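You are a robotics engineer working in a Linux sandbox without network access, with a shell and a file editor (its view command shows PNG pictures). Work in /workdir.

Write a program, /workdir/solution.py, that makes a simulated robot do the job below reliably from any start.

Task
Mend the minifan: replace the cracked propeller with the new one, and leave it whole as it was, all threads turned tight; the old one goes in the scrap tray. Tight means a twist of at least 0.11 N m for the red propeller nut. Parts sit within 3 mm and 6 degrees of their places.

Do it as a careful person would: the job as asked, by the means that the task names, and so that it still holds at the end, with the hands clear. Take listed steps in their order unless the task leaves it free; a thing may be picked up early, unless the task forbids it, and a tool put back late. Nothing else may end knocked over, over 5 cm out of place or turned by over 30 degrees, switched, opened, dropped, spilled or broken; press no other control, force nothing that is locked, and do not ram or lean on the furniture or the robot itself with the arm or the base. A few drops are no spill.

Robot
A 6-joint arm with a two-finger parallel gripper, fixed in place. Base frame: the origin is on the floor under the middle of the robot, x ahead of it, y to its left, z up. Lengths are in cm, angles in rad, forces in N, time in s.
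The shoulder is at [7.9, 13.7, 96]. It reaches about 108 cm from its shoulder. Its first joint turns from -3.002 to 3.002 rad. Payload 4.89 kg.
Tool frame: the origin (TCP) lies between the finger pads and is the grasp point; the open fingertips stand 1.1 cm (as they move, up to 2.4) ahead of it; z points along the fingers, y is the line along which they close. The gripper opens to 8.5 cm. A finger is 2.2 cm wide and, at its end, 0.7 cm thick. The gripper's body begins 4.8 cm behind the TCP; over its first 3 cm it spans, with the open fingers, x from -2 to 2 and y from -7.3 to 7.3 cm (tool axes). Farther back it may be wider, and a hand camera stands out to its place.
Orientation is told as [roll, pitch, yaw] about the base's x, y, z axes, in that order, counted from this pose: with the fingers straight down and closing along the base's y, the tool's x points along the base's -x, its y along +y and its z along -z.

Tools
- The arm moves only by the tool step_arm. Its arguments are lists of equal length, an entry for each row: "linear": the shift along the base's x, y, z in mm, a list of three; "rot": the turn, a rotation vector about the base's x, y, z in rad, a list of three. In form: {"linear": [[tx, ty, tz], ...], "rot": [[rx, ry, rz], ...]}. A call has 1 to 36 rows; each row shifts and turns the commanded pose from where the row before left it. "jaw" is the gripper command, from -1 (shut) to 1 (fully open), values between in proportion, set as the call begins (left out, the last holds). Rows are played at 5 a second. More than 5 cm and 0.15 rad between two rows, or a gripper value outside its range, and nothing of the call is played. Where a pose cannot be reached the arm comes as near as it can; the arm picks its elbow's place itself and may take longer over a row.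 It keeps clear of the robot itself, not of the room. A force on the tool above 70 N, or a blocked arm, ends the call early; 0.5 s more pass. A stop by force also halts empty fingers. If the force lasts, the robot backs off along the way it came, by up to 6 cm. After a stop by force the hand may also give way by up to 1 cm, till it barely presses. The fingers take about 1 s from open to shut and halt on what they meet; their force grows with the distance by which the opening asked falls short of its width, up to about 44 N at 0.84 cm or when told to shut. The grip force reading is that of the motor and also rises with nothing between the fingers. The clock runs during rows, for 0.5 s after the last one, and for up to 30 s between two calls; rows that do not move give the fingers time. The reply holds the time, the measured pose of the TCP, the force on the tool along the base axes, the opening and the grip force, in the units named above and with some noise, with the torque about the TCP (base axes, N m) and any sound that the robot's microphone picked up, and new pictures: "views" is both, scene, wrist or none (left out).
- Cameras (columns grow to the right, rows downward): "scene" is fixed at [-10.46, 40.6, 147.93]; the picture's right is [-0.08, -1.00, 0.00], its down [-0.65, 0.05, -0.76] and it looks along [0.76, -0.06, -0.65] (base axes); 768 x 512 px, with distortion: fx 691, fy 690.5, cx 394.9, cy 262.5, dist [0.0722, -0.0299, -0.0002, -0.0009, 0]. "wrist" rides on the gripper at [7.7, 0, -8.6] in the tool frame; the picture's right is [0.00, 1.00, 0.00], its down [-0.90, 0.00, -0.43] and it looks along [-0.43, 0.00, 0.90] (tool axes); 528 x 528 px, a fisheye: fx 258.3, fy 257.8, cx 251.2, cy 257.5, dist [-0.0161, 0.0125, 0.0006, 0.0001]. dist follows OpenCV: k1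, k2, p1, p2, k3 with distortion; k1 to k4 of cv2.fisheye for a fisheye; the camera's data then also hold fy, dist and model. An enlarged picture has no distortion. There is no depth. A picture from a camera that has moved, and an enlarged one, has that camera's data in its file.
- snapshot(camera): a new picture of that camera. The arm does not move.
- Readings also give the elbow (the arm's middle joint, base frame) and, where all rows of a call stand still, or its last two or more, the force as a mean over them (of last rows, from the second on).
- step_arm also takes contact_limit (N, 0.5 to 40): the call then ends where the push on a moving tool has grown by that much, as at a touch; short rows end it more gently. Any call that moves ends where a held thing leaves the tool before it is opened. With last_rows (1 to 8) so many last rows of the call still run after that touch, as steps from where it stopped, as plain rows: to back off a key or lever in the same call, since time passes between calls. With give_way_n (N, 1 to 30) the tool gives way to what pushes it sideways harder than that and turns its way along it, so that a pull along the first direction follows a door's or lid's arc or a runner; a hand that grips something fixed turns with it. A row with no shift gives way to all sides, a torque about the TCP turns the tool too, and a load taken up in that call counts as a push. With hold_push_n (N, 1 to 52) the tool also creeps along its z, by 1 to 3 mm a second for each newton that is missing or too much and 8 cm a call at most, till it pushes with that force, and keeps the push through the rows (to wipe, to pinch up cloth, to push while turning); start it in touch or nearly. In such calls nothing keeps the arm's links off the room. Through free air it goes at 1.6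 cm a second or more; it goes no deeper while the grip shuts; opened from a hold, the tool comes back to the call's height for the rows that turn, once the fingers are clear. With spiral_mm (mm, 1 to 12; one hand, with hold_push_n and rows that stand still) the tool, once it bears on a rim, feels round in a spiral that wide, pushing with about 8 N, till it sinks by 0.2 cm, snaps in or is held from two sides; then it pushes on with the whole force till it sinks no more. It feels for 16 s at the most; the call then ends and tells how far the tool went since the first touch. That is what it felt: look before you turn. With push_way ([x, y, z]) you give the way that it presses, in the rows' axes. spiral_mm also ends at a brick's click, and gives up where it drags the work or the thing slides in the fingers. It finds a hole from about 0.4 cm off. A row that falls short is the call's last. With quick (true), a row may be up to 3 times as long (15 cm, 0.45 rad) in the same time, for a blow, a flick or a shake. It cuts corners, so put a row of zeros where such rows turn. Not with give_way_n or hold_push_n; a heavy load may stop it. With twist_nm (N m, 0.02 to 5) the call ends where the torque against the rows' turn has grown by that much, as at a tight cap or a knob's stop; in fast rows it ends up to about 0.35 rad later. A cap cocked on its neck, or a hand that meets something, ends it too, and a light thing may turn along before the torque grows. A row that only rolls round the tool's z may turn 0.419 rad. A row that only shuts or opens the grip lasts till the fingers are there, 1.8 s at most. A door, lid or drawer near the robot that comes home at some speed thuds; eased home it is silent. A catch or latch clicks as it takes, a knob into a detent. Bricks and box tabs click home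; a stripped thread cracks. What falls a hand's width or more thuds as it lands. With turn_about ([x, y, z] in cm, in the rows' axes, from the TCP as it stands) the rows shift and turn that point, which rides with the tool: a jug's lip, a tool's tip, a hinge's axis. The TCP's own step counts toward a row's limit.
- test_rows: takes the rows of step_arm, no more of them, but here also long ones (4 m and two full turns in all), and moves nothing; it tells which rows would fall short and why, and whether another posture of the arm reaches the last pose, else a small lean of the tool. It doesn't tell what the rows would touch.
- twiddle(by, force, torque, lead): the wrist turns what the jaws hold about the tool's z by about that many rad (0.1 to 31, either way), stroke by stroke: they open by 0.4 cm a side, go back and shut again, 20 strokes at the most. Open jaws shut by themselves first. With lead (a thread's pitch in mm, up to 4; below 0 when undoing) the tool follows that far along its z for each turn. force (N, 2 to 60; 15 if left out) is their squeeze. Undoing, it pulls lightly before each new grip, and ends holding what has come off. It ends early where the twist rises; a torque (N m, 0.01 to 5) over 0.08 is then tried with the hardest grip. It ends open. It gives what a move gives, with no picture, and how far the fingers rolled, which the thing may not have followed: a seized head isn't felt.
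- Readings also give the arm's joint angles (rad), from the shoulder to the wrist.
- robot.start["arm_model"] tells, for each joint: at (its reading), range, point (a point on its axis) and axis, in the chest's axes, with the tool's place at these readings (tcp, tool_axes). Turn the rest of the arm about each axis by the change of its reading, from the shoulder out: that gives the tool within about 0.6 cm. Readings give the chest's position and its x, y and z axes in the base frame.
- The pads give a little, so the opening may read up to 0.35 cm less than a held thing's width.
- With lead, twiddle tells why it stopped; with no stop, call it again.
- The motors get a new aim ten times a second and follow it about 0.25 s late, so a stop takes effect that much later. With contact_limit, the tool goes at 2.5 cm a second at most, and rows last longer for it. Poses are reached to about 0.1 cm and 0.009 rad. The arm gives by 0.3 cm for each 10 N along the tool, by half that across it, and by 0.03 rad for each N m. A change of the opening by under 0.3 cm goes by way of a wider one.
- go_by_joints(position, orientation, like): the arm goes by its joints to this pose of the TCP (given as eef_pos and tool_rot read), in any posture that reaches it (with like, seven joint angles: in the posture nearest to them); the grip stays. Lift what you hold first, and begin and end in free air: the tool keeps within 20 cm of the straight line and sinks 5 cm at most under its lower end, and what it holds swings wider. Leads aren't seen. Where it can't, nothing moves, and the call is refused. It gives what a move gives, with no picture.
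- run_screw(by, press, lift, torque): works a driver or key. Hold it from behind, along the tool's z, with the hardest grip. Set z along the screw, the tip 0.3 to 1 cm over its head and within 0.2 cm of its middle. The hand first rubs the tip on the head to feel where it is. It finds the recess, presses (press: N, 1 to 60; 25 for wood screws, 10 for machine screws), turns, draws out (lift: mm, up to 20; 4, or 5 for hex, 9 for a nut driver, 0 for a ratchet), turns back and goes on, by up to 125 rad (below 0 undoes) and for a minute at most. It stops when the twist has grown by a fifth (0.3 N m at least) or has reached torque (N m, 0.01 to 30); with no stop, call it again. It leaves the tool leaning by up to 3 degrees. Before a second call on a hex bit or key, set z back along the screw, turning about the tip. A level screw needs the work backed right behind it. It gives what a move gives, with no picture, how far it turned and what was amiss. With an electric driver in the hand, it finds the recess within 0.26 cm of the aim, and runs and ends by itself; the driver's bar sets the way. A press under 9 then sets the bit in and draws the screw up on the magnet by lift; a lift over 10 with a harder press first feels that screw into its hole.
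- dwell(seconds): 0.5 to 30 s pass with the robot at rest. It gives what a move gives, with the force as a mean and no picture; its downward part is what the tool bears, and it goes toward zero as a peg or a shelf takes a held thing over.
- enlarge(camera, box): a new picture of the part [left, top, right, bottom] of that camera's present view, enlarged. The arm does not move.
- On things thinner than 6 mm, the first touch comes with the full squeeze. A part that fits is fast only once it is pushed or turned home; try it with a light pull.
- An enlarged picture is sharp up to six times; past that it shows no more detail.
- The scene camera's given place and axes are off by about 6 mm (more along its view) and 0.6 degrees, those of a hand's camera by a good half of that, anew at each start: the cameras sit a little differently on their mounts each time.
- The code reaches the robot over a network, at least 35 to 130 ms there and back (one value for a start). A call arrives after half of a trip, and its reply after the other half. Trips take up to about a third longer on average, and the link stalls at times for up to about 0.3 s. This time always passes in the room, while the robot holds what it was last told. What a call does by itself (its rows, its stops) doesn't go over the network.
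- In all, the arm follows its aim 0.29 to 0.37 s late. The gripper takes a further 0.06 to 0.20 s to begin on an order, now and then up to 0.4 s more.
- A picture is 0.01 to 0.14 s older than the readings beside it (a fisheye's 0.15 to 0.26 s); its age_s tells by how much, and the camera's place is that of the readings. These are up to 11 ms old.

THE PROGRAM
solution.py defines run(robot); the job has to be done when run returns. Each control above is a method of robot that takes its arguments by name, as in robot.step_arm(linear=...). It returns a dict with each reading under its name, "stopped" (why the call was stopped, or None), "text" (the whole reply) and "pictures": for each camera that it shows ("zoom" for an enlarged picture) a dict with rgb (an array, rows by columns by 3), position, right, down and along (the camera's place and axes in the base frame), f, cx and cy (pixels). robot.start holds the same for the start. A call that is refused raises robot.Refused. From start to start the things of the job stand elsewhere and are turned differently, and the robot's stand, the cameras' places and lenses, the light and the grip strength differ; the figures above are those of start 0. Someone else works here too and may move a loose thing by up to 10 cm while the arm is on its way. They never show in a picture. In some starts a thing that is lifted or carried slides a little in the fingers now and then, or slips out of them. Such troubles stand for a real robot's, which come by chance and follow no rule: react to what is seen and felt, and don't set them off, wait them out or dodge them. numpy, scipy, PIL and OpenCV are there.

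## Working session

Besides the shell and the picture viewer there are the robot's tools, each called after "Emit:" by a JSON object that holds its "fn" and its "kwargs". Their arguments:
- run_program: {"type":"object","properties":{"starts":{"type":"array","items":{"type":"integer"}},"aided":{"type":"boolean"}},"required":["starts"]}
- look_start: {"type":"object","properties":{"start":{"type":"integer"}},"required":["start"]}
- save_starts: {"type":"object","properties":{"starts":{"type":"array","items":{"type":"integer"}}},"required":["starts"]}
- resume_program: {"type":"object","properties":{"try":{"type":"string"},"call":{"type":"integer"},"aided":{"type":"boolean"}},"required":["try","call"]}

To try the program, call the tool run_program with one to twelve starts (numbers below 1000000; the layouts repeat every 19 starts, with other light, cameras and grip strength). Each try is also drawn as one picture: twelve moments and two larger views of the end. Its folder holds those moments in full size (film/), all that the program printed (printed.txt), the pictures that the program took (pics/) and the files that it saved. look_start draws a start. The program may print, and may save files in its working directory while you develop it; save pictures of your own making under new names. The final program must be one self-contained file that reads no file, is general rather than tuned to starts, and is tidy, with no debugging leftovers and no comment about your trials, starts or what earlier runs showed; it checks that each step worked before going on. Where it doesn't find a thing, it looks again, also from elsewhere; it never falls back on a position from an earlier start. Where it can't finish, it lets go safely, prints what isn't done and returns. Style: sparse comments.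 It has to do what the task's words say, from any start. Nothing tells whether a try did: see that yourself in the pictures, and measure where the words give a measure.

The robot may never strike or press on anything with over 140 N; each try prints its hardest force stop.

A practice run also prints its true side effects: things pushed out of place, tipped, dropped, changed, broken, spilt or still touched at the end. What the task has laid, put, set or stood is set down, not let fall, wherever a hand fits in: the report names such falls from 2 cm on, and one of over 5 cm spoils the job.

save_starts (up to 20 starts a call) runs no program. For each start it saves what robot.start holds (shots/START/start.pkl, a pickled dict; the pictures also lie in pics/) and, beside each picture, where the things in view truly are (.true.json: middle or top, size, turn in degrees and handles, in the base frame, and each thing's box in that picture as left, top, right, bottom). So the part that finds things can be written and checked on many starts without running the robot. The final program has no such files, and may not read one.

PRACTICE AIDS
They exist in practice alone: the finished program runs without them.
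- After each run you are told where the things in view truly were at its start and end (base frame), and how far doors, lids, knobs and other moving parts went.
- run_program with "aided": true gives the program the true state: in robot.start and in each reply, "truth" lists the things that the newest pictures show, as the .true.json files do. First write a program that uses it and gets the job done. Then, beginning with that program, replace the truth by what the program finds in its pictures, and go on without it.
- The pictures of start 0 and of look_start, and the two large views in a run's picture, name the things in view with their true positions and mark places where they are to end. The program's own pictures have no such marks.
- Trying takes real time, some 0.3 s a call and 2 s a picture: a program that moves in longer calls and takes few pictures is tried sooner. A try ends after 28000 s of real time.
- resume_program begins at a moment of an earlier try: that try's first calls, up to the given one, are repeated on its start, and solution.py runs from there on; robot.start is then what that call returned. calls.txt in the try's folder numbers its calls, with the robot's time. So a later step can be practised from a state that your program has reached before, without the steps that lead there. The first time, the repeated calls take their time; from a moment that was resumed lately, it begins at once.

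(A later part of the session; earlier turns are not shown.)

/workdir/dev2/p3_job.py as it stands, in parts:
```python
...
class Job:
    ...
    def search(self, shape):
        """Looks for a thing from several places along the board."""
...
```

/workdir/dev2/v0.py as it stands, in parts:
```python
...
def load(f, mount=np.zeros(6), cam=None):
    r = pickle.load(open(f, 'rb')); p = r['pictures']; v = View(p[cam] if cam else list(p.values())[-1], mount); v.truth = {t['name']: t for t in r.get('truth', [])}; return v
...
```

Emit:
{"fn": "run_program", "kwargs": {"starts": [3,10], "aided": true}}

```text
start 3: the program ran to its end; ended at 475 s after 270 calls; force stops 0; side effects: none; picture: runs/011_start3/film.png
truly, at the start (base frame, cm): new propeller middle [69.1, 51.1, 74.1], turned 127.0 degrees; red propeller nut middle [58.3, 71.1, 84.1], turned -45.0 degrees; small wire guard middle [58.3, 71.1, 85.0], turned -45.0 degrees; cracked propeller middle [58.3, 70.7, 81.9], turned -45.0 degrees; scrap tray top [84.5, 42.1, 73.3], turned -45.0 degrees
truly, at the end (base frame, cm): new propeller middle [58.7, 70.8, 81.9], turned 47.0 degrees; red propeller nut middle [58.2, 70.8, 84.1], turned -50.0 degrees; small wire guard middle [58.2, 70.8, 85.0], turned -45.0 degrees; cracked propeller middle [84.1, 42.0, 74.5], turned -67.0 degrees; scrap tray top [84.5, 42.1, 73.3], turned -45.0 degrees; desk minifan middle [58.2, 70.8, 78.4], turned 172.0 degrees; repair board middle [61.8, 64.7, 72.4], turned -45.0 degrees; steel parts dish middle [64.3, 88.4, 73.3], turned -45.0 degrees
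truly, parts that move: left table drawer slides from 0 (shut) to 300 (open) mm: 0 at the start, 0 to 0 on the way, 0 at the end; right table drawer slides from 0 (shut) to 300 (open) mm: 0 at the start, 0 to 0 on the way, 0 at the end; rim ring clip turns from 0 (shut) to 80 (open) degrees: 80 at the start, 80 to 80 on the way, 80 at the end
.0 q 1.00 ERR [0.0,-0.06,0.01] truetilt 0
 446.3 grasp<fetch n1  [39.09,81.29,80.4] y1.03 e[0.09,0.05,-0.11] F[-0.8,0.4,-0.2] T0.02 w5.97  
 448.0 grasp<fetch n5 c [38.94,81.29,78.26] y1.03 e[-0.06,0.05,-0.05] F[-0.4,-0.4,0.1] T0.02 w5.97  
 450.1 grasp<fetch n1 j [38.95,81.28,78.3] y1.03 e[-0.04,0.03,0.0] F[-0.1,-0.1,0.3] T-0.01 w4.41  
  PIC 49 load_as_seen<grasp
    fit load_as_seen<grasp guard [38.91,81.21,77.34] moved [-0.04,-0.06,0.03] tilt 1.4 q 0.90 ERR [-0.09,-0.09,0.04] truetilt 0
 452.0 fetch<bring_to_fan n5  [38.93,81.23,91.4] y1.03 e[-0.05,-0.02,0.09] F[0.2,-0.1,-1.3] T0.00 w4.41  
 453.7 travel<bring_to_fan n5  [47.64,80.03,91.39] y0.94 e[0.15,0.01,0.08] F[0.6,0.6,-1.4] T0.02 w4.41  
  PIC 50 confirm_fan<bring_to_fan
    fit confirm_fan<bring_to_fan fan [58.23,70.69,84.01] moved [0.01,-0.03,0.0] tilt 0.0 q 0.75 ERR [-0.07,-0.11,0.01] truetilt 0
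 455.9 travel<bring_to_fan n7  [58.4,70.88,90.91] y0.78 e[0.18,0.16,-0.19] F[-0.3,-0.4,-0.9] T-0.01 w4.41  
  PIC 51 load_as_seen<check_slide
    fit load_as_seen<check_slide guard [58.34,70.82,89.91] moved [-0.05,-0.05,-0.01] tilt 1.0 q 0.87 ERR [-0.06,-0.08,-0.09] truetilt 0
    SLIDE guard [-0.01,-0.0,-1.03] tilt 0.3 was [-0.01,0.0,-0.99] true [0.02,0.01,-0.91] 0
 457.6 travel<bring_to_fan n4  [58.19,70.82,90.93] y0.78 e[-0.03,0.1,-0.21] F[0.0,-0.2,-0.9] T-0.01 w4.41  
 463.1 lower<mount_guard n24 c [58.2,70.78,88.19] y0.78 e[-0.02,0.06,0.55] F[2.5,0.9,7.4] T0.04 w4.41  heard: snap
 464.8 release<mount_guard n1 j [58.21,70.77,88.19] y0.78 e[0.01,-0.01,0.0] F[0.5,0.5,0.4] T0.02 w5.98  
 466.3 release<mount_guard n4  [58.27,70.6,90.85] y0.78 e[0.09,-0.17,-0.34] F[0.4,-0.5,-0.4] T0.02 w5.98  
 468.8 travel<inspect n9  [58.18,70.67,92.86] y0.09 e[-0.04,-0.04,-0.35] F[0.3,0.5,0.2] T0.00 w5.98  
  PIC 52 inspect<confirm_seated
 472.3 travel<inspect n13  [58.14,70.63,93.0] y1.48 e[-0.08,-0.08,-0.21] F[0.4,-0.3,0.5] T0.00 w5.98  
  PIC 53 inspect<confirm_seated
    fit inspect<confirm_seated guard [58.25,70.77,87.14] moved [0.03,0.06,-0.06] tilt 0.0 q 0.84 ERR [0.05,-0.03,-0.06] truetilt 0
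    fit inspect<confirm_seated guard [58.23,70.73,87.15] moved [-0.02,-0.04,0.01] tilt 0.9 q 0.85 ERR [0.03,-0.07,-0.05] truetilt 0
  PIC 54 confirm_fan<confirm_seated
    fit confirm_fan<confirm_seated fan [58.2,70.65,84.01] moved [-0.02,-0.06,0.0] tilt 0.0 q 0.56 ERR [0.0,-0.15,0.01] truetilt 0
 475.1 travel<withdraw n9 j [47.66,60.14,103.14] y0.78 e[0.1,0.05,-0.17] F[0.3,-0.9,-0.5] T0.00 w8.55  
The minifan is mended.

start 10: the program ran to its end; ended at 601 s after 351 calls; force stops 0; side effects: none; picture: runs/011_start10/film.png
truly, at the start (base frame, cm): new propeller middle [64.8, 63.1, 74.1], turned 29.0 degrees; red propeller nut middle [51.3, 78.1, 84.1], turned -45.0 degrees; small wire guard middle [51.3, 78.1, 85.0], turned -45.0 degrees; cracked propeller middle [51.2, 77.8, 81.9], turned -45.0 degrees; scrap tray top [77.4, 49.1, 73.3], turned -45.0 degrees
truly, at the end (base frame, cm): new propeller middle [51.4, 78.1, 81.9], turned 80.0 degrees; red propeller nut middle [51.1, 78.0, 84.1], turned 39.0 degrees; small wire guard middle [40.8, 80.9, 80.7], turned -61.0 degrees; cracked propeller middle [77.4, 48.6, 74.5], turned -61.0 degrees; scrap tray top [77.5, 49.0, 73.3], turned -44.0 degrees; desk minifan middle [51.1, 78.0, 78.4], turned -39.0 degrees; repair board middle [54.8, 71.7, 72.4], turned -45.0 degrees
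truly, parts that move: left table drawer slides from 0 (shut) to 300 (open) mm: 0 at the start, 0 to 0 on the way, 0 at the end; right table drawer slides from 0 (shut) to 300 (open) mm: 0 at the start, 0 to 0 on the way, 0 at the end
99,81.55,83.95] moved [-0.51,-0.08,0.69] tilt 8.8 q 0.39 ERR [9.19,0.65,-7.05] truetilt 49
 575.2 travel<inspect n13  [40.38,81.42,91.36] y0.32 e[0.09,-0.0,0.07] F[0.2,0.2,0.4] T0.00 w8.51  
  PIC 93 inspect<search
 578.8 travel<inspect n14  [40.34,81.5,91.46] y1.71 e[0.05,0.08,0.17] F[0.3,0.0,-0.5] T0.01 w8.51  
  PIC 94 inspect<search
    fit inspect<search guard [40.17,81.25,81.61] moved [-0.12,-0.18,0.48] tilt 0.0 q 0.36 ERR [-0.63,0.35,-9.39] truetilt 49
    fit inspect<search guard [39.84,81.11,81.81] moved [-0.33,-0.13,0.2] tilt 15.7 q 0.48 ERR [-0.96,0.21,-9.19] truetilt 49
 582.3 travel<search n13 j [69.92,52.76,100.51] y0.53 e[0.07,0.1,0.22] F[0.2,0.7,0.5] T0.02 w8.51  
  PIC 95 search<pose_of
    fit spotted<search guard [51.16,81.99,82.07] moved [-0.3,-0.19,0.28] tilt 0.0 q 0.37 ERR [10.36,1.09,-8.93] truetilt 49
    fit spotted<search guard [40.17,81.33,81.44] moved [0.31,0.21,-0.35] tilt 0.0 q 0.42 ERR [-0.63,0.43,-9.56] truetilt 49
    fit spotted<search guard [47.7,75.47,82.28] moved [0.46,-0.03,0.49] tilt 0.0 q 0.29 ERR [6.9,-5.43,-8.72] truetilt 49
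    fit spotted<search guard [55.38,77.2,82.05] moved [-0.64,-0.06,0.26] tilt 0.0 q 0.32 ERR [14.58,-3.7,-8.95] truetilt 49
    fit spotted<search guard [49.94,84.2,78.87] moved [-0.82,-0.79,0.08] tilt 0.0 q 0.24 ERR [9.14,3.3,-12.13] truetilt 49
 587.1 travel<inspect n13  [40.26,81.57,91.12] y0.32 e[0.09,0.24,-0.17] F[-0.1,-0.8,-0.2] T0.01 w8.51  
  PIC 96 inspect<search
 590.6 travel<inspect n13  [40.13,81.51,91.35] y1.72 e[-0.04,0.18,0.06] F[0.1,0.0,-0.4] T0.01 w8.51  
  PIC 97 inspect<search
    fit inspect<search guard [40.17,81.25,81.61] moved [-0.0,-0.08,0.17] tilt 0.0 q 0.37 ERR [-0.63,0.35,-9.39] truetilt 49
    fit inspect<search guard [39.81,81.1,81.83] moved [-0.36,-0.14,0.22] tilt 16.4 q 0.48 ERR [-0.99,0.2,-9.17] truetilt 49
 594.3 travel<inspect n14  [49.54,78.94,91.4] y0.22 e[0.07,0.02,0.11] F[-0.3,1.0,0.0] T-0.01 w8.51  
  PIC 98 inspect<search
 597.8 travel<inspect n14  [49.56,79.07,91.42] y1.62 e[0.09,0.15,0.13] F[0.4,-0.6,0.2] T-0.02 w8.51  
  PIC 99 inspect<search
    fit inspect<search guard [50.52,81.64,83.21] moved [-0.64,-0.35,1.15] tilt 0.0 q 0.32 ERR [9.72,0.74,-7.79] truetilt 49
    fit inspect<search guard [49.99,81.58,83.9] moved [-0.52,-0.06,0.68] tilt 8.6 q 0.41 ERR [9.19,0.68,-7.1] truetilt 49
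Trying again: the guard is not found.
 600.7 travel<withdraw n9 j [41.52,66.25,103.28] y0.90 e[-0.17,0.06,-0.01] F[1.1,0.3,0.5] T-0.03 w8.51  
Not done: put the guard on.
```

```bash
cd /workdir; grep -v 'PIC' runs/011_start3/printed.txt | grep -E 'fit|CAL|SLIDE|Trying|lower|snug|start_nut|tighten_nut n2|heard' | grep -v spotted | cut -c1-170
```

```text
    fit knob_guesses<find_guard guard [97.85,99.84,47.75] moved [-0.03,-0.14,-0.25] tilt 0.0 q 0.41 ERR [39.55,28.74,-39.45] truetilt 0
    fit knob_guesses<find_guard guard [60.59,60.33,93.16] moved [0.21,0.35,0.16] tilt 0.0 q 0.57 ERR [2.29,-10.77,5.96] truetilt 0
    fit knob_guesses<find_guard guard [59.06,65.79,90.2] moved [-0.07,0.18,0.2] tilt 0.0 q 0.59 ERR [0.76,-5.31,3.0] truetilt 0
    fit knob_guesses<find_guard guard [56.06,76.52,84.44] moved [0.05,-0.33,0.44] tilt 0.0 q 0.71 ERR [-2.24,5.42,-2.76] truetilt 0
    fit knob_guesses<find_guard guard [57.33,71.63,87.08] moved [0.07,0.4,0.08] tilt 0.0 q 0.77 ERR [-0.97,0.53,-0.12] truetilt 0
    fit knob_guesses<find_guard guard [62.03,54.93,96.05] moved [-0.23,-0.05,0.05] tilt 0.0 q 0.50 ERR [3.73,-16.17,8.85] truetilt 0
    fit knob_guesses<find_guard guard [63.72,49.72,98.97] moved [0.21,0.36,-0.03] tilt 0.0 q 0.41 ERR [5.42,-21.38,11.77] truetilt 0
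    fit knob_guesses<find_guard guard [54.33,83.08,80.97] moved [0.2,-0.02,-0.03] tilt 0.0 q 0.59 ERR [-3.97,11.98,-6.23] truetilt 0
    fit knob_guesses<find_guard guard [61.93,64.91,57.03] moved [-0.33,-0.07,0.03] tilt 0.0 q 0.33 ERR [3.63,-6.19,-30.17] truetilt 0
    fit knob_guesses<find_guard guard [52.98,88.21,78.22] moved [0.1,0.1,0.22] tilt 0.0 q 0.55 ERR [-5.32,17.11,-8.98] truetilt 0
    fit knob_guesses<find_guard guard [63.95,58.75,63.1] moved [-0.18,0.02,0.1] tilt 0.0 q 0.33 ERR [5.65,-12.35,-24.1] truetilt 0
    fit knob_guesses<find_guard guard [52.02,91.83,76.29] moved [-0.24,0.6,1.29] tilt 0.0 q 0.53 ERR [-6.28,20.73,-10.91] truetilt 0
    fit find_guard<survey guard [58.46,70.56,87.17] moved [-0.12,-0.32,1.09] tilt 0.0 q 0.95 ERR [0.16,-0.54,-0.03] truetilt 0
    fit survey<<module> guard knob [58.48,70.75,87.17] moved [0.02,0.19,0.0] tilt 0.0 q 1.00 ERR [0.18,-0.35,-0.03] truetilt 0
    fit survey<<module> guard knob [58.51,71.24,87.17] moved [0.03,0.49,0.0] tilt 0.0 q 1.00 ERR [0.21,0.14,-0.03] truetilt 0
    fit survey<<module> guard knob [58.52,71.3,87.17] moved [0.01,0.06,0.0] tilt 0.0 q 1.00 ERR [0.22,0.2,-0.03] truetilt 0
    fit survey<<module> guard knob [58.52,70.82,87.17] moved [-0.0,-0.48,0.0] tilt 0.0 q 1.00 ERR [0.22,-0.28,-0.03] truetilt 0
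    fit survey<<module> guard knob [58.09,70.81,87.17] moved [-0.43,-0.01,0.0] tilt 0.0 q 1.00 ERR [-0.21,-0.29,-0.03] truetilt 0
    fit survey<<module> guard knob [58.09,70.83,87.17] moved [-0.01,0.02,0.0] tilt 0.0 q 1.00 ERR [-0.21,-0.27,-0.03] truetilt 0
    CAL [58.29,71.05,87.21] q 1.00 [0.306,-0.106,0.043,-0.008,0.001,0.009] [-0.2,0.49] ERR [-0.01,-0.05,0.01] truetilt 0
    fit confirm<grasp guard [58.27,70.97,87.21] moved [-0.02,-0.09,-0.0] tilt 0.0 q 0.96 ERR [-0.03,-0.13,0.01] truetilt 0
    fit load_as_seen<grasp guard [58.23,70.97,87.2] moved [-0.02,-0.02,-0.0] tilt 1.5 q 0.90 ERR [-0.07,-0.13,0.0] truetilt 0
  38.3 fetch<put_aside n3  [58.2,70.95,89.77] y0.79 e[-0.04,-0.01,-0.03] F[0.6,0.6,-1.2] T-0.03 w4.40  heard: pop
    fit load_as_seen<check_slide guard [38.84,81.48,80.49] moved [-0.03,-0.05,0.02] tilt 1.7 q 0.93 ERR [-0.06,-0.12,-0.01] truetilt 0
    SLIDE guard [0.04,0.0,-0.97] tilt 0.4 was [0.07,0.0,-0.99] true [0.15,0.01,-0.97] 0
    fit confirm<set_down guard [38.99,81.22,77.31] moved [-0.0,-0.01,-0.0] tilt 0.0 q 1.00 ERR [-0.01,-0.08,0.01] truetilt 0
    fit confirm<grasp nut [58.28,71.04,85.01] moved [-0.01,-0.02,0.0] tilt 0.0 q 0.90 ERR [-0.02,-0.06,0.01] truetilt 0
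    fit load_as_seen<grasp nut [58.34,71.09,84.93] moved [0.05,0.06,-0.08] tilt 0.1 q 0.86 ERR [0.04,-0.01,-0.07] truetilt 0
    fit load_as_seen<unscrew nut [58.25,71.11,86.24] moved [-0.01,-0.01,-0.08] tilt 0.4 q 0.93 ERR [-0.05,0.01,-0.06] truetilt 0
    fit load_as_seen<check_slide nut [71.09,60.57,77.78] moved [-0.01,-0.01,-0.08] tilt 0.3 q 0.93 ERR [-0.01,0.07,-0.12] truetilt 0
    SLIDE nut [-0.02,0.01,-0.85] tilt 0.3 was [-0.0,-0.0,-0.85] true [-0.08,0.02,-0.81] 0
    fit confirm<set_down nut [71.14,60.29,74.81] moved [-0.02,-0.09,-0.0] tilt 0.0 q 0.81 ERR [-0.06,-0.01,0.01] truetilt 0
    fit confirm_fan<remove_nut fan [58.22,70.91,84.01] moved [-0.07,-0.12,0.0] tilt 0.0 q 0.92 ERR [-0.08,-0.09,0.01] truetilt 0
    fit remove_nut<<module> cracked propeller [58.28,70.98,83.11] moved [0.07,0.06,0.0] tilt 0.0 q 0.99 ERR [-0.06,0.0,0.01] truetilt 0
    fit remove_nut<<module> cracked propeller [58.28,70.98,83.11] moved [0.07,0.06,0.0] tilt 0.0 q 0.99 ERR [-0.06,0.0,0.01] truetilt 0
    fit remove_nut<<module> cracked propeller [58.28,70.98,83.11] moved [0.07,0.06,0.0] tilt 0.0 q 0.99 ERR [-0.06,0.0,0.01] truetilt 0
    fit remove_nut<<module> cracked propeller [58.28,70.98,83.11] moved [0.07,0.06,0.0] tilt 0.0 q 0.99 ERR [-0.06,0.0,0.01] truetilt 0
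    fit remove_nut<<module> cracked propeller [58.28,70.98,83.11] moved [0.07,0.06,0.0] tilt 0.0 q 0.99 ERR [-0.06,0.0,0.01] truetilt 0
    fit remove_nut<<module> cracked propeller [58.28,70.98,83.11] moved [0.07,0.06,0.0] tilt 0.0 q 0.99 ERR [-0.06,0.0,0.01] truetilt 0
    fit remove_nut<<module> cracked propeller [58.28,70.98,83.11] moved [0.07,0.06,0.0] tilt 0.0 q 0.99 ERR [-0.06,0.0,0.01] truetilt 0
    fit confirm<grasp cracked propeller [58.27,70.96,83.11] moved [-0.02,-0.01,0.0] tilt 0.0 q 0.97 ERR [-0.08,-0.01,0.01] truetilt 0
    fit load_as_seen<grasp cracked propeller [58.31,70.92,83.08] moved [-0.0,-0.0,-0.03] tilt 0.5 q 0.96 ERR [-0.04,-0.05,-0.02] truetilt 0
    fit confirm<scrap_old scrap tray [84.41,42.12,75.11] moved [-0.06,0.51,0.0] tilt 0.0 q 0.97 ERR [-0.09,0.02,0.01] truetilt 0
    fit load_as_seen<check_slide cracked propeller [84.2,42.04,79.32] moved [-0.0,-0.01,0.02] tilt 0.4 q 0.86 ERR [-0.1,0.02,0.02] truetilt 0
    SLIDE cracked propeller [-0.23,-0.0,-1.46] tilt 0.2 was [-0.23,0.0,-1.51] true [-0.14,-0.06,-1.51] 0
    fit confirm<set_down cracked propeller [84.3,42.26,75.71] moved [0.0,-0.01,0.0] tilt 0.0 q 0.95 ERR [-0.01,-0.05,0.01] truetilt 0
    fit confirm_fan<mount_new fan [58.22,70.88,84.01] moved [0.0,-0.03,-0.0] tilt 0.0 q 0.91 ERR [-0.08,-0.12,0.01] truetilt 0
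    fit confirm<grasp new propeller [68.62,50.67,75.31] moved [-0.27,0.12,0.0] tilt 0.0 q 0.08 ERR [1.85,-2.17,0.01] truetilt 0
Trying again: the new propeller is not where it was.
    fit confirm_fan<mount_new fan [58.21,70.92,84.01] moved [-0.0,0.03,-0.0] tilt 0.0 q 0.93 ERR [-0.09,-0.08,0.01] truetilt 0
    fit inspect<search new propeller [66.8,52.83,75.31] moved [0.07,0.18,0.09] tilt 0.0 q 0.98 ERR [0.02,-0.02,0.01] truetilt 0
    fit inspect<search new propeller [66.8,52.81,75.3] moved [0.0,-0.01,-0.01] tilt 0.3 q 0.98 ERR [0.02,-0.03,0.0] truetilt 0
    fit confirm<grasp new propeller [66.78,52.83,75.3] moved [-0.01,0.02,0.0] tilt 0.3 q 0.98 ERR [0.01,-0.02,0.0] truetilt 0
    fit load_as_seen<grasp new propeller [66.73,52.83,75.35] moved [-0.03,-0.02,0.05] tilt 0.6 q 0.99 ERR [-0.04,-0.11,-0.05] truetilt 0
    fit confirm_fan<bring_to_fan fan [58.21,71.0,84.01] moved [0.0,0.08,0.0] tilt 0.0 q 0.70 ERR [-0.09,-0.0,0.01] truetilt 0
    fit load_as_seen<check_slide new propeller [58.26,70.86,87.53] moved [0.0,-0.03,-0.01] tilt 0.7 q 0.88 ERR [0.06,-0.02,-0.07] truetilt 0
    SLIDE new propeller [-0.04,0.01,-1.5] tilt 0.5 was [-0.06,0.0,-1.44] true [-0.05,0.05,-1.38] 0
 241.7 lower<mount_new n18 c [58.24,71.02,84.54] y1.82 e[0.04,0.05,0.73] F[-0.2,0.3,0.0] T-0.02 w3.40 row 18: the force on the tool changed by  
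    fit inspect<confirm_seated new propeller [58.21,70.98,83.1] moved [-0.0,0.06,-0.0] tilt 0.0 q 0.89 ERR [0.01,0.01,0.0] truetilt 0
    fit inspect<confirm_seated new propeller [58.22,70.97,83.1] moved [0.01,-0.01,-0.0] tilt 0.3 q 0.90 ERR [0.02,-0.01,0.0] truetilt 0
    fit confirm_fan<confirm_seated fan [58.27,70.9,84.01] moved [0.05,-0.01,0.0] tilt 0.0 q 0.90 ERR [-0.03,-0.1,0.01] truetilt 0
    fit confirm<grasp nut [71.12,60.31,74.81] moved [-0.02,0.02,-0.0] tilt 0.0 q 0.89 ERR [-0.08,0.01,0.01] truetilt 0
    fit load_as_seen<grasp nut [71.19,60.38,74.7] moved [-0.03,0.05,-0.11] tilt 0.1 q 0.81 ERR [-0.01,-0.02,-0.1] truetilt 1
    fit confirm_fan<bring_to_fan fan [58.21,70.92,84.01] moved [-0.05,0.01,0.0] tilt 0.0 q 0.90 ERR [-0.09,-0.08,0.01] truetilt 0
    fit load_as_seen<check_slide nut [58.15,70.97,87.03] moved [-0.07,-0.04,-0.1] tilt 0.0 q 0.95 ERR [-0.05,-0.03,-0.07] truetilt 1
    SLIDE nut [-0.01,-0.01,-0.86] tilt 0.1 was [-0.03,0.0,-0.87] true [-0.01,0.0,-0.9] 1
 277.2 lower<start_nut n25 c [58.24,70.89,86.54] y-2.70 e[-0.02,-0.0,0.97] F[0.6,2.7,-0.9] T0.00 w2.55 row 16: the force on the tool changed by  
 278.1 start_nut<<module> n1  [58.18,70.85,86.68] y-2.70 e[-0.08,-0.05,0.19] F[0.9,2.4,-1.4] T0.00 w2.55  
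 287.6 start_nut<<module> n40 t [58.18,70.86,86.66] y-2.01 e[-0.08,-0.04,0.29] F[1.2,0.8,0.0] T0.02 w2.55  
 289.9 pull_is_resisted<start_nut n8 c [58.21,70.74,87.19] y-2.01 e[-0.04,-0.15,0.16] F[-0.2,0.4,-0.1] T0.02 w2.55  
 292.5 start_nut<<module> n13 c [58.17,70.84,86.47] y-2.01 e[-0.07,-0.02,0.61] F[-1.9,-1.8,-0.4] T0.02 w2.55 row 10: the force on the tool changed by  
 301.9 start_nut<<module> n40  [58.26,70.9,86.51] y-2.70 e[0.03,0.04,0.04] F[0.2,0.2,-0.2] T0.01 w2.59  
 312.2 feel_for_shaft<start_nut n3 hs [58.21,70.94,86.29] y-2.70 e[-0.03,0.07,-0.19] F[-0.1,-2.1,2.7] T0.01 w2.59 row 3: it sank and bears again, or is hel 
 313.1 start_nut<<module> n1  [58.21,70.93,86.29] y-2.70 e[0.0,-0.01,0.05] F[-0.1,-1.6,0.2] T-0.01 w2.59  
 322.6 start_nut<<module> n40 t [58.23,70.93,86.19] y-2.02 e[0.01,-0.01,0.06] F[1.6,0.3,0.0] T0.05 w2.56  
 323.9 pull_is_resisted<start_nut n8 c [58.24,70.93,86.2] y-2.02 e[0.02,-0.01,-0.54] F[1.0,-0.6,-1.2] T0.04 w2.56 row 4: the force on the tool changed by a 
 324.8 pull_is_resisted<start_nut n1  [58.24,70.94,86.19] y-2.02 e[0.02,0.0,0.05] F[1.2,-2.6,3.3] T0.00 w2.56  
 326.1 release<start_nut n1 j [58.21,71.05,86.08] y-2.02 e[-0.01,0.11,-0.06] F[-0.3,-0.5,0.1] T-0.01 w4.17  
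 327.6 release<start_nut n4  [58.0,70.95,89.13] y-2.02 e[-0.21,-0.03,0.0] F[-0.4,-0.3,-0.1] T0.04 w4.17  
    fit confirm<grasp nut [58.18,70.9,85.51] moved [-0.08,-0.01,0.0] tilt 0.0 q 0.92 ERR [-0.02,-0.0,0.01] truetilt 0
    fit load_as_seen<grasp nut [58.2,70.9,85.48] moved [0.01,0.01,-0.03] tilt 0.1 q 0.92 ERR [-0.0,0.0,-0.02] truetilt 0
 423.1 snug<tighten_nut n1  [58.15,70.87,86.04] y-0.65 e[0.0,0.0,0.0] F[0.6,-0.8,0.8] T0.14 w2.60  
 424.0 snug<tighten_nut n1  [58.16,70.88,86.04] y-0.68 e[0.01,0.01,0.0] F[0.5,-0.3,-0.1] T0.15 w2.60  
 424.9 snug<tighten_nut n1  [58.16,70.88,86.04] y-0.71 e[0.01,0.01,0.0] F[-3.0,0.1,0.6] T0.16 w2.60  
 425.8 snug<tighten_nut n1  [58.16,70.89,86.04] y-0.74 e[0.01,0.02,0.0] F[0.3,-0.6,0.8] T0.11 w2.60  
 426.7 snug<tighten_nut n1  [58.17,70.89,86.04] y-0.77 e[0.02,0.01,0.0] F[0.5,0.1,-0.6] T0.18 w2.60  
 427.6 snug<tighten_nut n1  [58.17,70.89,86.04] y-0.80 e[0.01,0.01,0.0] F[-0.5,0.6,-0.1] T0.20 w2.60  
 428.5 snug<tighten_nut n1  [58.17,70.89,86.04] y-0.83 e[0.01,0.01,0.0] F[0.2,0.5,0.2] T0.13 w2.60  
 429.4 snug<tighten_nut n1  [58.17,70.89,86.04] y-0.86 e[0.01,0.01,0.0] F[-0.2,-0.5,0.1] T0.20 w2.60  
 430.3 snug<tighten_nut n1  [58.17,70.9,86.04] y-0.89 e[0.01,0.02,0.0] F[0.2,-0.1,0.0] T0.19 w2.60  
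 431.2 snug<tighten_nut n1  [58.17,70.91,86.04] y-0.91 e[0.01,0.02,0.0] F[0.8,0.7,-0.3] T0.37 w2.60  
    fit inspect<confirm_seated nut [58.22,70.8,84.94] moved [-0.05,-0.11,-0.07] tilt 0.0 q 0.93 ERR [-0.08,-0.0,-0.06] truetilt 0
    fit inspect<confirm_seated nut [58.23,70.84,84.95] moved [0.02,0.05,0.0] tilt 3.7 q 0.94 ERR [-0.07,0.04,-0.05] truetilt 0
    fit confirm_fan<confirm_seated fan [58.22,70.71,84.01] moved [-0.05,-0.19,0.0] tilt 0.0 q 0.95 ERR [-0.08,-0.09,0.01] truetilt 0
    fit confirm<grasp guard [39.0,81.24,77.31] moved [0.01,0.01,-0.0] tilt 0.0 q 1.00 ERR [0.0,-0.06,0.01] truetilt 0
    fit load_as_seen<grasp guard [38.91,81.21,77.34] moved [-0.04,-0.06,0.03] tilt 1.4 q 0.90 ERR [-0.09,-0.09,0.04] truetilt 0
    fit confirm_fan<bring_to_fan fan [58.23,70.69,84.01] moved [0.01,-0.03,0.0] tilt 0.0 q 0.75 ERR [-0.07,-0.11,0.01] truetilt 0
    fit load_as_seen<check_slide guard [58.34,70.82,89.91] moved [-0.05,-0.05,-0.01] tilt 1.0 q 0.87 ERR [-0.06,-0.08,-0.09] truetilt 0
    SLIDE guard [-0.01,-0.0,-1.03] tilt 0.3 was [-0.01,0.0,-0.99] true [0.02,0.01,-0.91] 0
 463.1 lower<mount_guard n24 c [58.2,70.78,88.19] y0.78 e[-0.02,0.06,0.55] F[2.5,0.9,7.4] T0.04 w4.41  heard: snap
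    fit inspect<confirm_seated guard [58.25,70.77,87.14] moved [0.03,0.06,-0.06] tilt 0.0 q 0.84 ERR [0.05,-0.03,-0.06] truetilt 0
    fit inspect<confirm_seated guard [58.23,70.73,87.15] moved [-0.02,-0.04,0.01] tilt 0.9 q 0.85 ERR [0.03,-0.07,-0.05] truetilt 0
    fit confirm_fan<confirm_seated fan [58.2,70.65,84.01] moved [-0.02,-0.06,0.0] tilt 0.0 q 0.56 ERR [0.0,-0.15,0.01] truetilt 0
```

```bash
cd /workdir; grep -n -E 'CAL|SLIDE|Trying|lower|heard|left the|out of' runs/011_start10/printed.txt | cut -c1-190; cat > dev2/pv.py <<'E'
import sys,pickle,glob,cv2,numpy as np
run,cols,size=sys.argv[1],int(sys.argv[2]),int(sys.argv[3]); ims=[]
for n in sys.argv[4:]:
    f=glob.glob(f'/workdir/runs/{run}/{int(n):03d}_*.pkl')[0]
    i=cv2.resize(cv2.imdecode(pickle.load(open(f,'rb'))['picture']['rgb'],1)[...,::-1],(size,size),interpolation=cv2.INTER_AREA)
    cv2.putText(i,f.split('/')[-1][:-4],(3,14),0,.45,(0,255,255)); ims.append(i)
while len(ims)%cols: ims.append(ims[0]*0)
cv2.imwrite('/tmp/m1.png',np.vstack([np.hstack(ims[k:k+cols]) for k in range(0,len(ims),cols)]))
E
ls runs/011_start10 | grep pkl | sed -n 44,62p | tr '\n' ' '
```

```text
33:    CAL [51.22,78.14,87.19] q 1.00 [0.001,0.031,-0.175,0.002,0.006,-0.003] [-0.21,0.48] ERR [-0.08,0.04,-0.01] truetilt 0
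50:  38.4 fetch<put_aside n3  [51.35,78.07,89.83] y0.90 e[0.09,-0.01,0.03] F[0.2,0.2,-2.0] T-0.01 w4.37  heard: pop
56:    SLIDE guard [-0.12,0.0,-1.03] tilt 0.3 was [-0.08,0.0,-1.09] true [-0.04,-0.01,-1.0] 0
130:    SLIDE nut [-0.02,0.02,-0.93] tilt 0.1 was [-0.0,-0.0,-0.85] true [-0.05,0.01,-0.82] 0
167:    SLIDE cracked propeller [-0.02,0.0,-1.45] tilt 0.4 was [0.02,0.0,-1.52] true [0.07,-0.04,-1.42] 0
196:    SLIDE new propeller [-0.13,0.01,-1.5] tilt 0.8 was [-0.16,0.0,-1.53] true [-0.1,0.02,-1.49] 0
198: 225.7 lower<mount_new n18 c [51.01,78.23,84.59] y1.67 e[0.07,-0.03,0.8] F[0.1,0.1,0.3] T0.03 w3.32 row 18: the force on the tool changed by  
226:    SLIDE nut [-0.04,-0.01,-0.79] tilt 0.4 was [-0.11,0.0,-0.84] true [-0.04,0.03,-0.78] 0
228: 261.1 lower<start_nut n25 c [51.04,78.15,86.44] y-2.58 e[0.04,0.07,0.96] F[-3.2,0.2,-1.1] T-0.03 w2.58 row 17: the force on the tool changed by  
309: 405.9 travel<bring_to_fan n7  [50.87,77.77,91.36] y0.89 e[-0.16,-0.13,0.16] F[-1.1,1.0,0.2] T0.01 w0.00 row 7: the held thing left the tool; the  
310:Trying again: the guard slipped out of the fingers.
351:Trying again: the guard is not found.
392:Trying again: the guard is not found.
433:Trying again: the guard is not found.
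474:Trying again: the guard is not found.
515:Trying again: the guard is not found.
044_confirm_fan-bring_to_fan.pkl 045_search-pose_of.pkl 046_search-pose_of.pkl 047_inspect-search.pkl 048_inspect-search.pkl 049_inspect-search.pkl 050_inspect-search.pkl 051_search-pose_of.pkl 052_inspect-search.pkl 053_inspect-search.pkl 054_inspect-search.pkl 055_inspect-search.pkl 056_search-pose_of.pkl 057_search-pose_of.pkl 058_inspect-search.pkl 059_inspect-search.pkl 060_inspect-search.pkl 061_inspect-search.pkl 062_search-pose_of.pkl 
```

View /workdir/runs/011_start10/film.png

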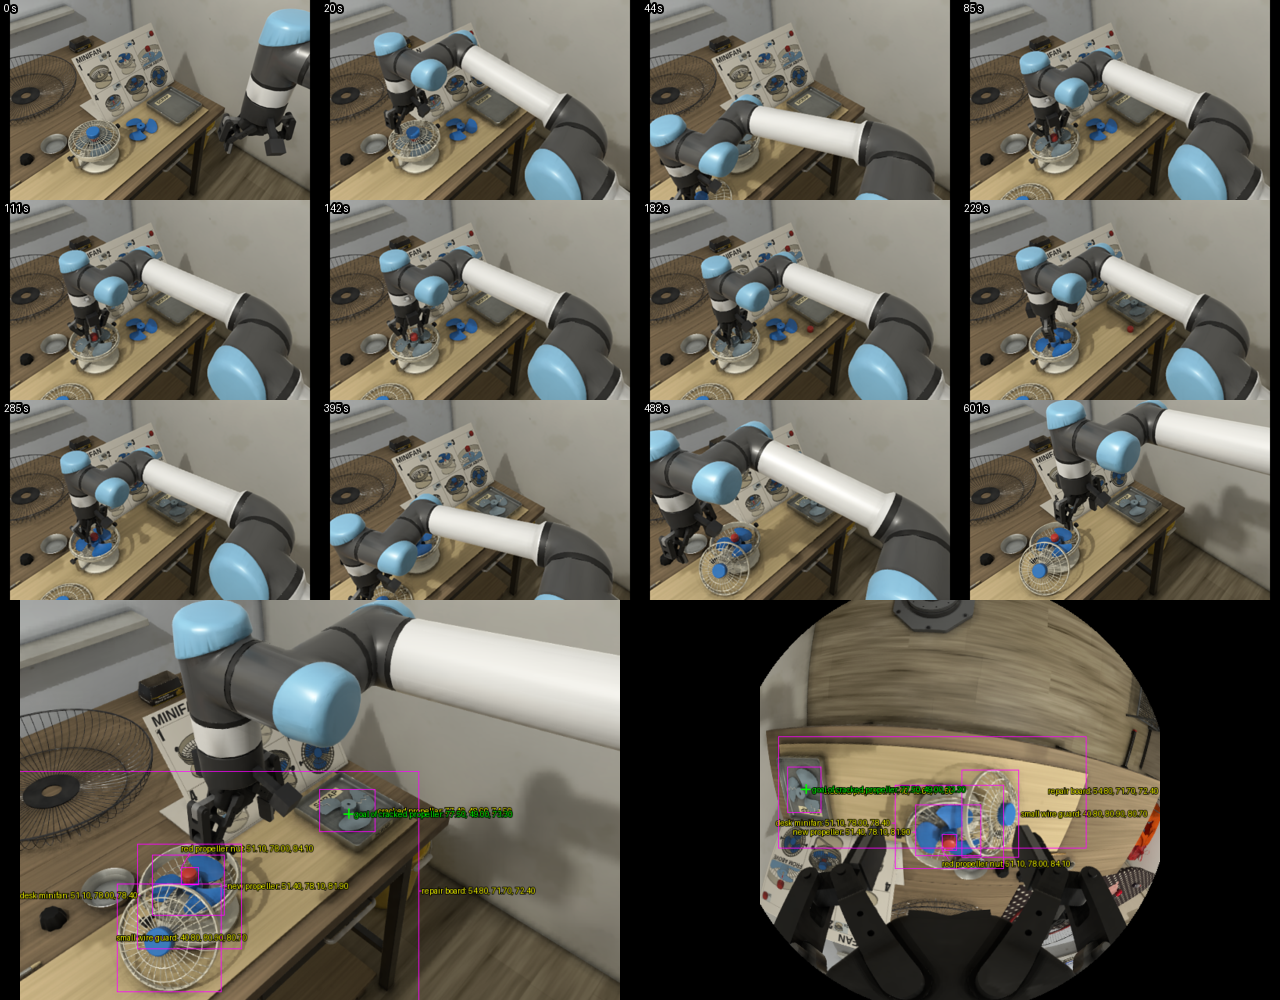

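```bash
cd /workdir; sed -n '226,310p' runs/011_start10/printed.txt | grep -v PIC | cut -c1-150 | awk 'NR<14 || NR>44'; python - <<'E'
import glob,pickle,re,numpy as np
for st in (3,10):
    print([(f.split('/')[-1][:3],pickle.load(open(f,'rb'))['truth'].get('desk minifan',{}).get('yaw')) for f in sorted(glob.glob(f'runs/011_start{st}/0*.pkl'))[5:54:3]])
    E=[eval(m.group(1)) for l in open(f'runs/011_start{st}/printed.txt') if ' travel' in l and (m:=re.search(r' e(\[.*?\])',l))]
    E=np.array(E); print(len(E),E.mean(0).round(3),E.std(0).round(3),np.abs(E).max(0),[round(np.corrcoef(E[1:,i],E[:-1,i])[0,1],2) for i in range(3)])
E
python dev2/pv.py 011_start10 4 440 45 46 47 48
```

```text
    SLIDE nut [-0.04,-0.01,-0.79] tilt 0.4 was [-0.11,0.0,-0.84] true [-0.04,0.03,-0.78] 0
 257.2 travel<bring_to_fan n4  [51.06,78.09,87.91] y-2.58 e[0.06,0.01,0.03] F[-0.2,-0.3,0.1] T-0.01 w2.58  
 261.1 lower<start_nut n25 c [51.04,78.15,86.44] y-2.58 e[0.04,0.07,0.96] F[-3.2,0.2,-1.1] T-0.03 w2.58 row 17: the force on the tool changed by  
 262.2 start_nut<<module> n1  [51.05,78.15,86.44] y-2.58 e[0.05,0.07,0.05] F[-2.9,-0.5,0.9] T-0.02 w2.58  
 271.6 start_nut<<module> n40 t [51.14,78.08,86.36] y-1.89 e[0.11,0.01,0.09] F[-0.1,-0.1,-2.2] T0.03 w2.58  
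 272.9 pull_is_resisted<start_nut n8 c [51.13,78.08,86.36] y-1.90 e[0.1,0.01,-0.51] F[-1.4,-0.5,-2.0] T-0.02 w2.58 row 4: the force on the tool change
 273.8 pull_is_resisted<start_nut n1  [51.12,78.08,86.36] y-1.90 e[0.09,0.01,0.09] F[3.1,-1.0,-1.5] T-0.03 w2.58  
 275.1 release<start_nut n1 j [51.04,78.12,86.36] y-1.90 e[0.01,0.05,0.09] F[-0.7,0.1,-0.1] T0.01 w4.26  
 276.6 release<start_nut n4  [50.69,78.22,89.2] y-1.90 e[-0.34,0.17,-0.09] F[0.3,-0.5,-0.3] T0.06 w4.26  
 282.1 travel<grasp n24 j [51.18,78.1,89.26] y0.90 e[0.15,-0.01,-0.08] F[0.0,-0.6,0.5] T0.04 w4.26  
    fit confirm<grasp nut [51.07,78.1,85.49] moved [0.04,-0.01,0.0] tilt 0.0 q 0.96 ERR [-0.03,0.0,-0.01] truetilt 0
 283.4 grasp<tighten_nut n1  [51.25,78.06,88.51] y0.90 e[0.18,-0.04,-0.03] F[-0.2,0.1,0.2] T0.00 w4.26  
 285.1 grasp<tighten_nut n5 c [51.09,78.08,86.1] y0.90 e[0.02,-0.02,-0.24] F[-0.5,-0.4,-0.3] T0.01 w4.26  
 369.6 tighten_nut<<module> n28 t [51.18,78.03,85.97] y-0.30 e[0.1,-0.02,0.07] F[-0.2,0.4,-1.1] T-0.15 w2.57 row 22: the torque grew by the amount ask
 370.5 snug<tighten_nut n1  [51.18,78.03,85.97] y-0.31 e[0.0,0.0,0.0] F[0.4,0.6,0.5] T0.14 w2.57  
 371.4 snug<tighten_nut n1  [51.17,78.03,85.97] y-0.35 e[-0.01,0.0,0.0] F[1.0,1.5,0.5] T0.10 w2.57  
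 372.4 snug<tighten_nut n1  [51.17,78.03,85.97] y-0.37 e[-0.01,0.0,0.0] F[0.7,0.3,-0.4] T0.14 w2.57  
 373.3 snug<tighten_nut n1  [51.17,78.02,85.97] y-0.41 e[-0.01,-0.01,0.0] F[-0.4,-0.6,-0.7] T0.10 w2.57  
 374.4 snug<tighten_nut n1  [51.17,78.03,85.97] y-0.43 e[-0.01,0.0,0.0] F[0.5,-2.6,0.9] T0.20 w2.57  
 375.3 snug<tighten_nut n1  [51.17,78.03,85.97] y-0.47 e[-0.01,0.0,0.0] F[-2.3,-1.5,-0.6] T0.10 w2.57  
 376.2 snug<tighten_nut n1  [51.17,78.02,85.97] y-0.50 e[-0.01,-0.01,0.0] F[-0.7,-1.8,0.1] T0.18 w2.57  
 377.1 snug<tighten_nut n1  [51.16,77.97,86.0] y-0.53 e[-0.01,-0.06,0.03] F[3.6,2.8,-0.2] T0.07 w2.57  
 378.1 snug<tighten_nut n1  [51.17,77.94,85.99] y-0.55 e[-0.0,-0.09,0.02] F[1.6,0.1,-0.5] T0.14 w2.57  
 379.0 snug<tighten_nut n1  [51.17,77.94,85.99] y-0.59 e[-0.0,-0.07,0.02] F[2.1,-2.4,-0.1] T0.20 w2.57  
 380.0 snug<tighten_nut n1  [51.16,77.94,85.99] y-0.62 e[-0.01,-0.07,0.02] F[3.0,-2.7,0.7] T0.23 w2.57  
 380.9 snug<tighten_nut n1  [51.13,77.94,85.99] y-0.65 e[-0.04,-0.07,0.02] F[3.6,2.1,0.0] T0.15 w2.57  
 381.8 snug<tighten_nut n1  [51.11,77.93,85.99] y-0.67 e[-0.06,-0.08,0.02] F[2.6,0.5,0.1] T0.29 w2.57  
 383.1 release<tighten_nut n1 j [51.08,77.91,86.01] y-0.68 e[-0.09,-0.1,0.04] F[0.3,-0.2,0.1] T0.00 w4.24  
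 384.6 release<tighten_nut n4  [51.14,77.93,88.94] y-0.68 e[-0.01,-0.05,-0.04] F[0.0,0.4,-0.3] T0.03 w4.24  
 387.3 travel<inspect n10  [51.08,78.1,91.17] y0.20 e[0.05,-0.01,-0.12] F[0.0,-0.8,0.0] T0.02 w4.24  
 390.9 travel<inspect n14  [51.03,78.18,91.26] y1.60 e[0.0,0.07,-0.03] F[-0.1,-0.1,-0.3] T-0.03 w4.24  
    fit inspect<confirm_seated nut [51.01,77.97,84.97] moved [-0.02,-0.14,-0.02] tilt 0.0 q 0.94 ERR [-0.09,-0.03,-0.03] truetilt 0
    fit inspect<confirm_seated nut [51.02,78.01,84.97] moved [0.01,0.04,-0.0] tilt 2.9 q 0.94 ERR [-0.08,0.01,-0.03] truetilt 0
    fit confirm_fan<confirm_seated fan [51.04,77.91,83.99] moved [0.01,-0.19,0.0] tilt 0.0 q 0.97 ERR [-0.06,-0.09,-0.01] truetilt 0
 393.2 travel<grasp n6 j [32.2,85.98,91.26] y1.13 e[0.28,0.15,-0.03] F[0.3,0.0,0.1] T0.02 w6.03  
 395.1 travel<grasp n6 j [32.1,85.74,81.32] y1.13 e[0.18,-0.09,0.03] F[-0.6,-0.6,0.4] T-0.03 w6.03  
    fit confirm<grasp guard [31.92,85.81,77.29] moved [-0.0,-0.02,-0.0] tilt 0.0 q 1.00 ERR [-0.08,-0.09,-0.01] truetilt 0
 396.2 grasp<fetch n1  [32.09,85.77,80.49] y1.13 e[0.17,-0.04,0.0] F[-0.7,0.2,0.3] T-0.04 w6.03  
 397.9 grasp<fetch n5 c [31.79,85.87,78.35] y1.13 e[-0.13,0.06,0.06] F[0.3,0.5,0.1] T-0.01 w6.03  
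 400.0 grasp<fetch n1 j [31.81,85.84,78.4] y1.13 e[-0.08,0.02,0.1] F[0.3,0.3,-0.3] T0.06 w4.38  
    fit load_as_seen<grasp guard [31.76,85.75,77.31] moved [-0.06,-0.11,0.02] tilt 1.5 q 0.93 ERR [-0.04,-0.15,0.01] truetilt 0
 401.9 fetch<bring_to_fan n5  [31.78,85.73,91.23] y1.13 e[-0.1,-0.1,-0.06] F[0.9,1.0,-0.4] T-0.01 w4.38  
 403.6 travel<bring_to_fan n5  [38.62,84.16,91.3] y1.06 e[0.03,0.09,0.01] F[0.8,-0.7,-0.7] T0.00 w4.38  
    fit confirm_fan<bring_to_fan fan [50.95,77.97,83.99] moved [-0.09,0.05,0.0] tilt 0.0 q 0.62 ERR [-0.15,-0.03,-0.01] truetilt 0
 405.9 travel<bring_to_fan n7  [50.87,77.77,91.36] y0.89 e[-0.16,-0.13,0.16] F[-1.1,1.0,0.2] T0.01 w0.00 row 7: the held thing left the tool; the  
Trying again: the guard slipped out of the fingers.
[('006', -45.0), ('009', -45.0), ('012', -45.0), ('015', -41.0), ('018', -41.0), ('021', -41.0), ('024', -41.0), ('027', -41.0), ('030', -41.0), ('033', -41.0), ('036', -41.0), ('039', -41.0), ('042', -41.0), ('045', 172.0), ('048', 172.0), ('051', 172.0), ('054', 172.0)]
49 [ 0.004  0.012 -0.018] [0.116 0.124 0.175] [0.35 0.38 0.55] [np.float64(0.22), np.float64(0.13), np.float64(0.11)]
[('006', -45.0), ('009', -45.0), ('012', -45.0), ('015', -35.0), ('018', -35.0), ('021', -35.0), ('024', -35.0), ('027', -35.0), ('030', -35.0), ('033', -35.0), ('036', -35.0), ('039', -39.0), ('042', -39.0), ('045', -39.0), ('048', -39.0), ('051', -39.0), ('054', -39.0)]
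93 [0.015 0.007 0.014] [0.13  0.132 0.127] [0.33 0.41 0.46] [np.float64(0.11), np.float64(0.01), np.float64(0.01)]
```

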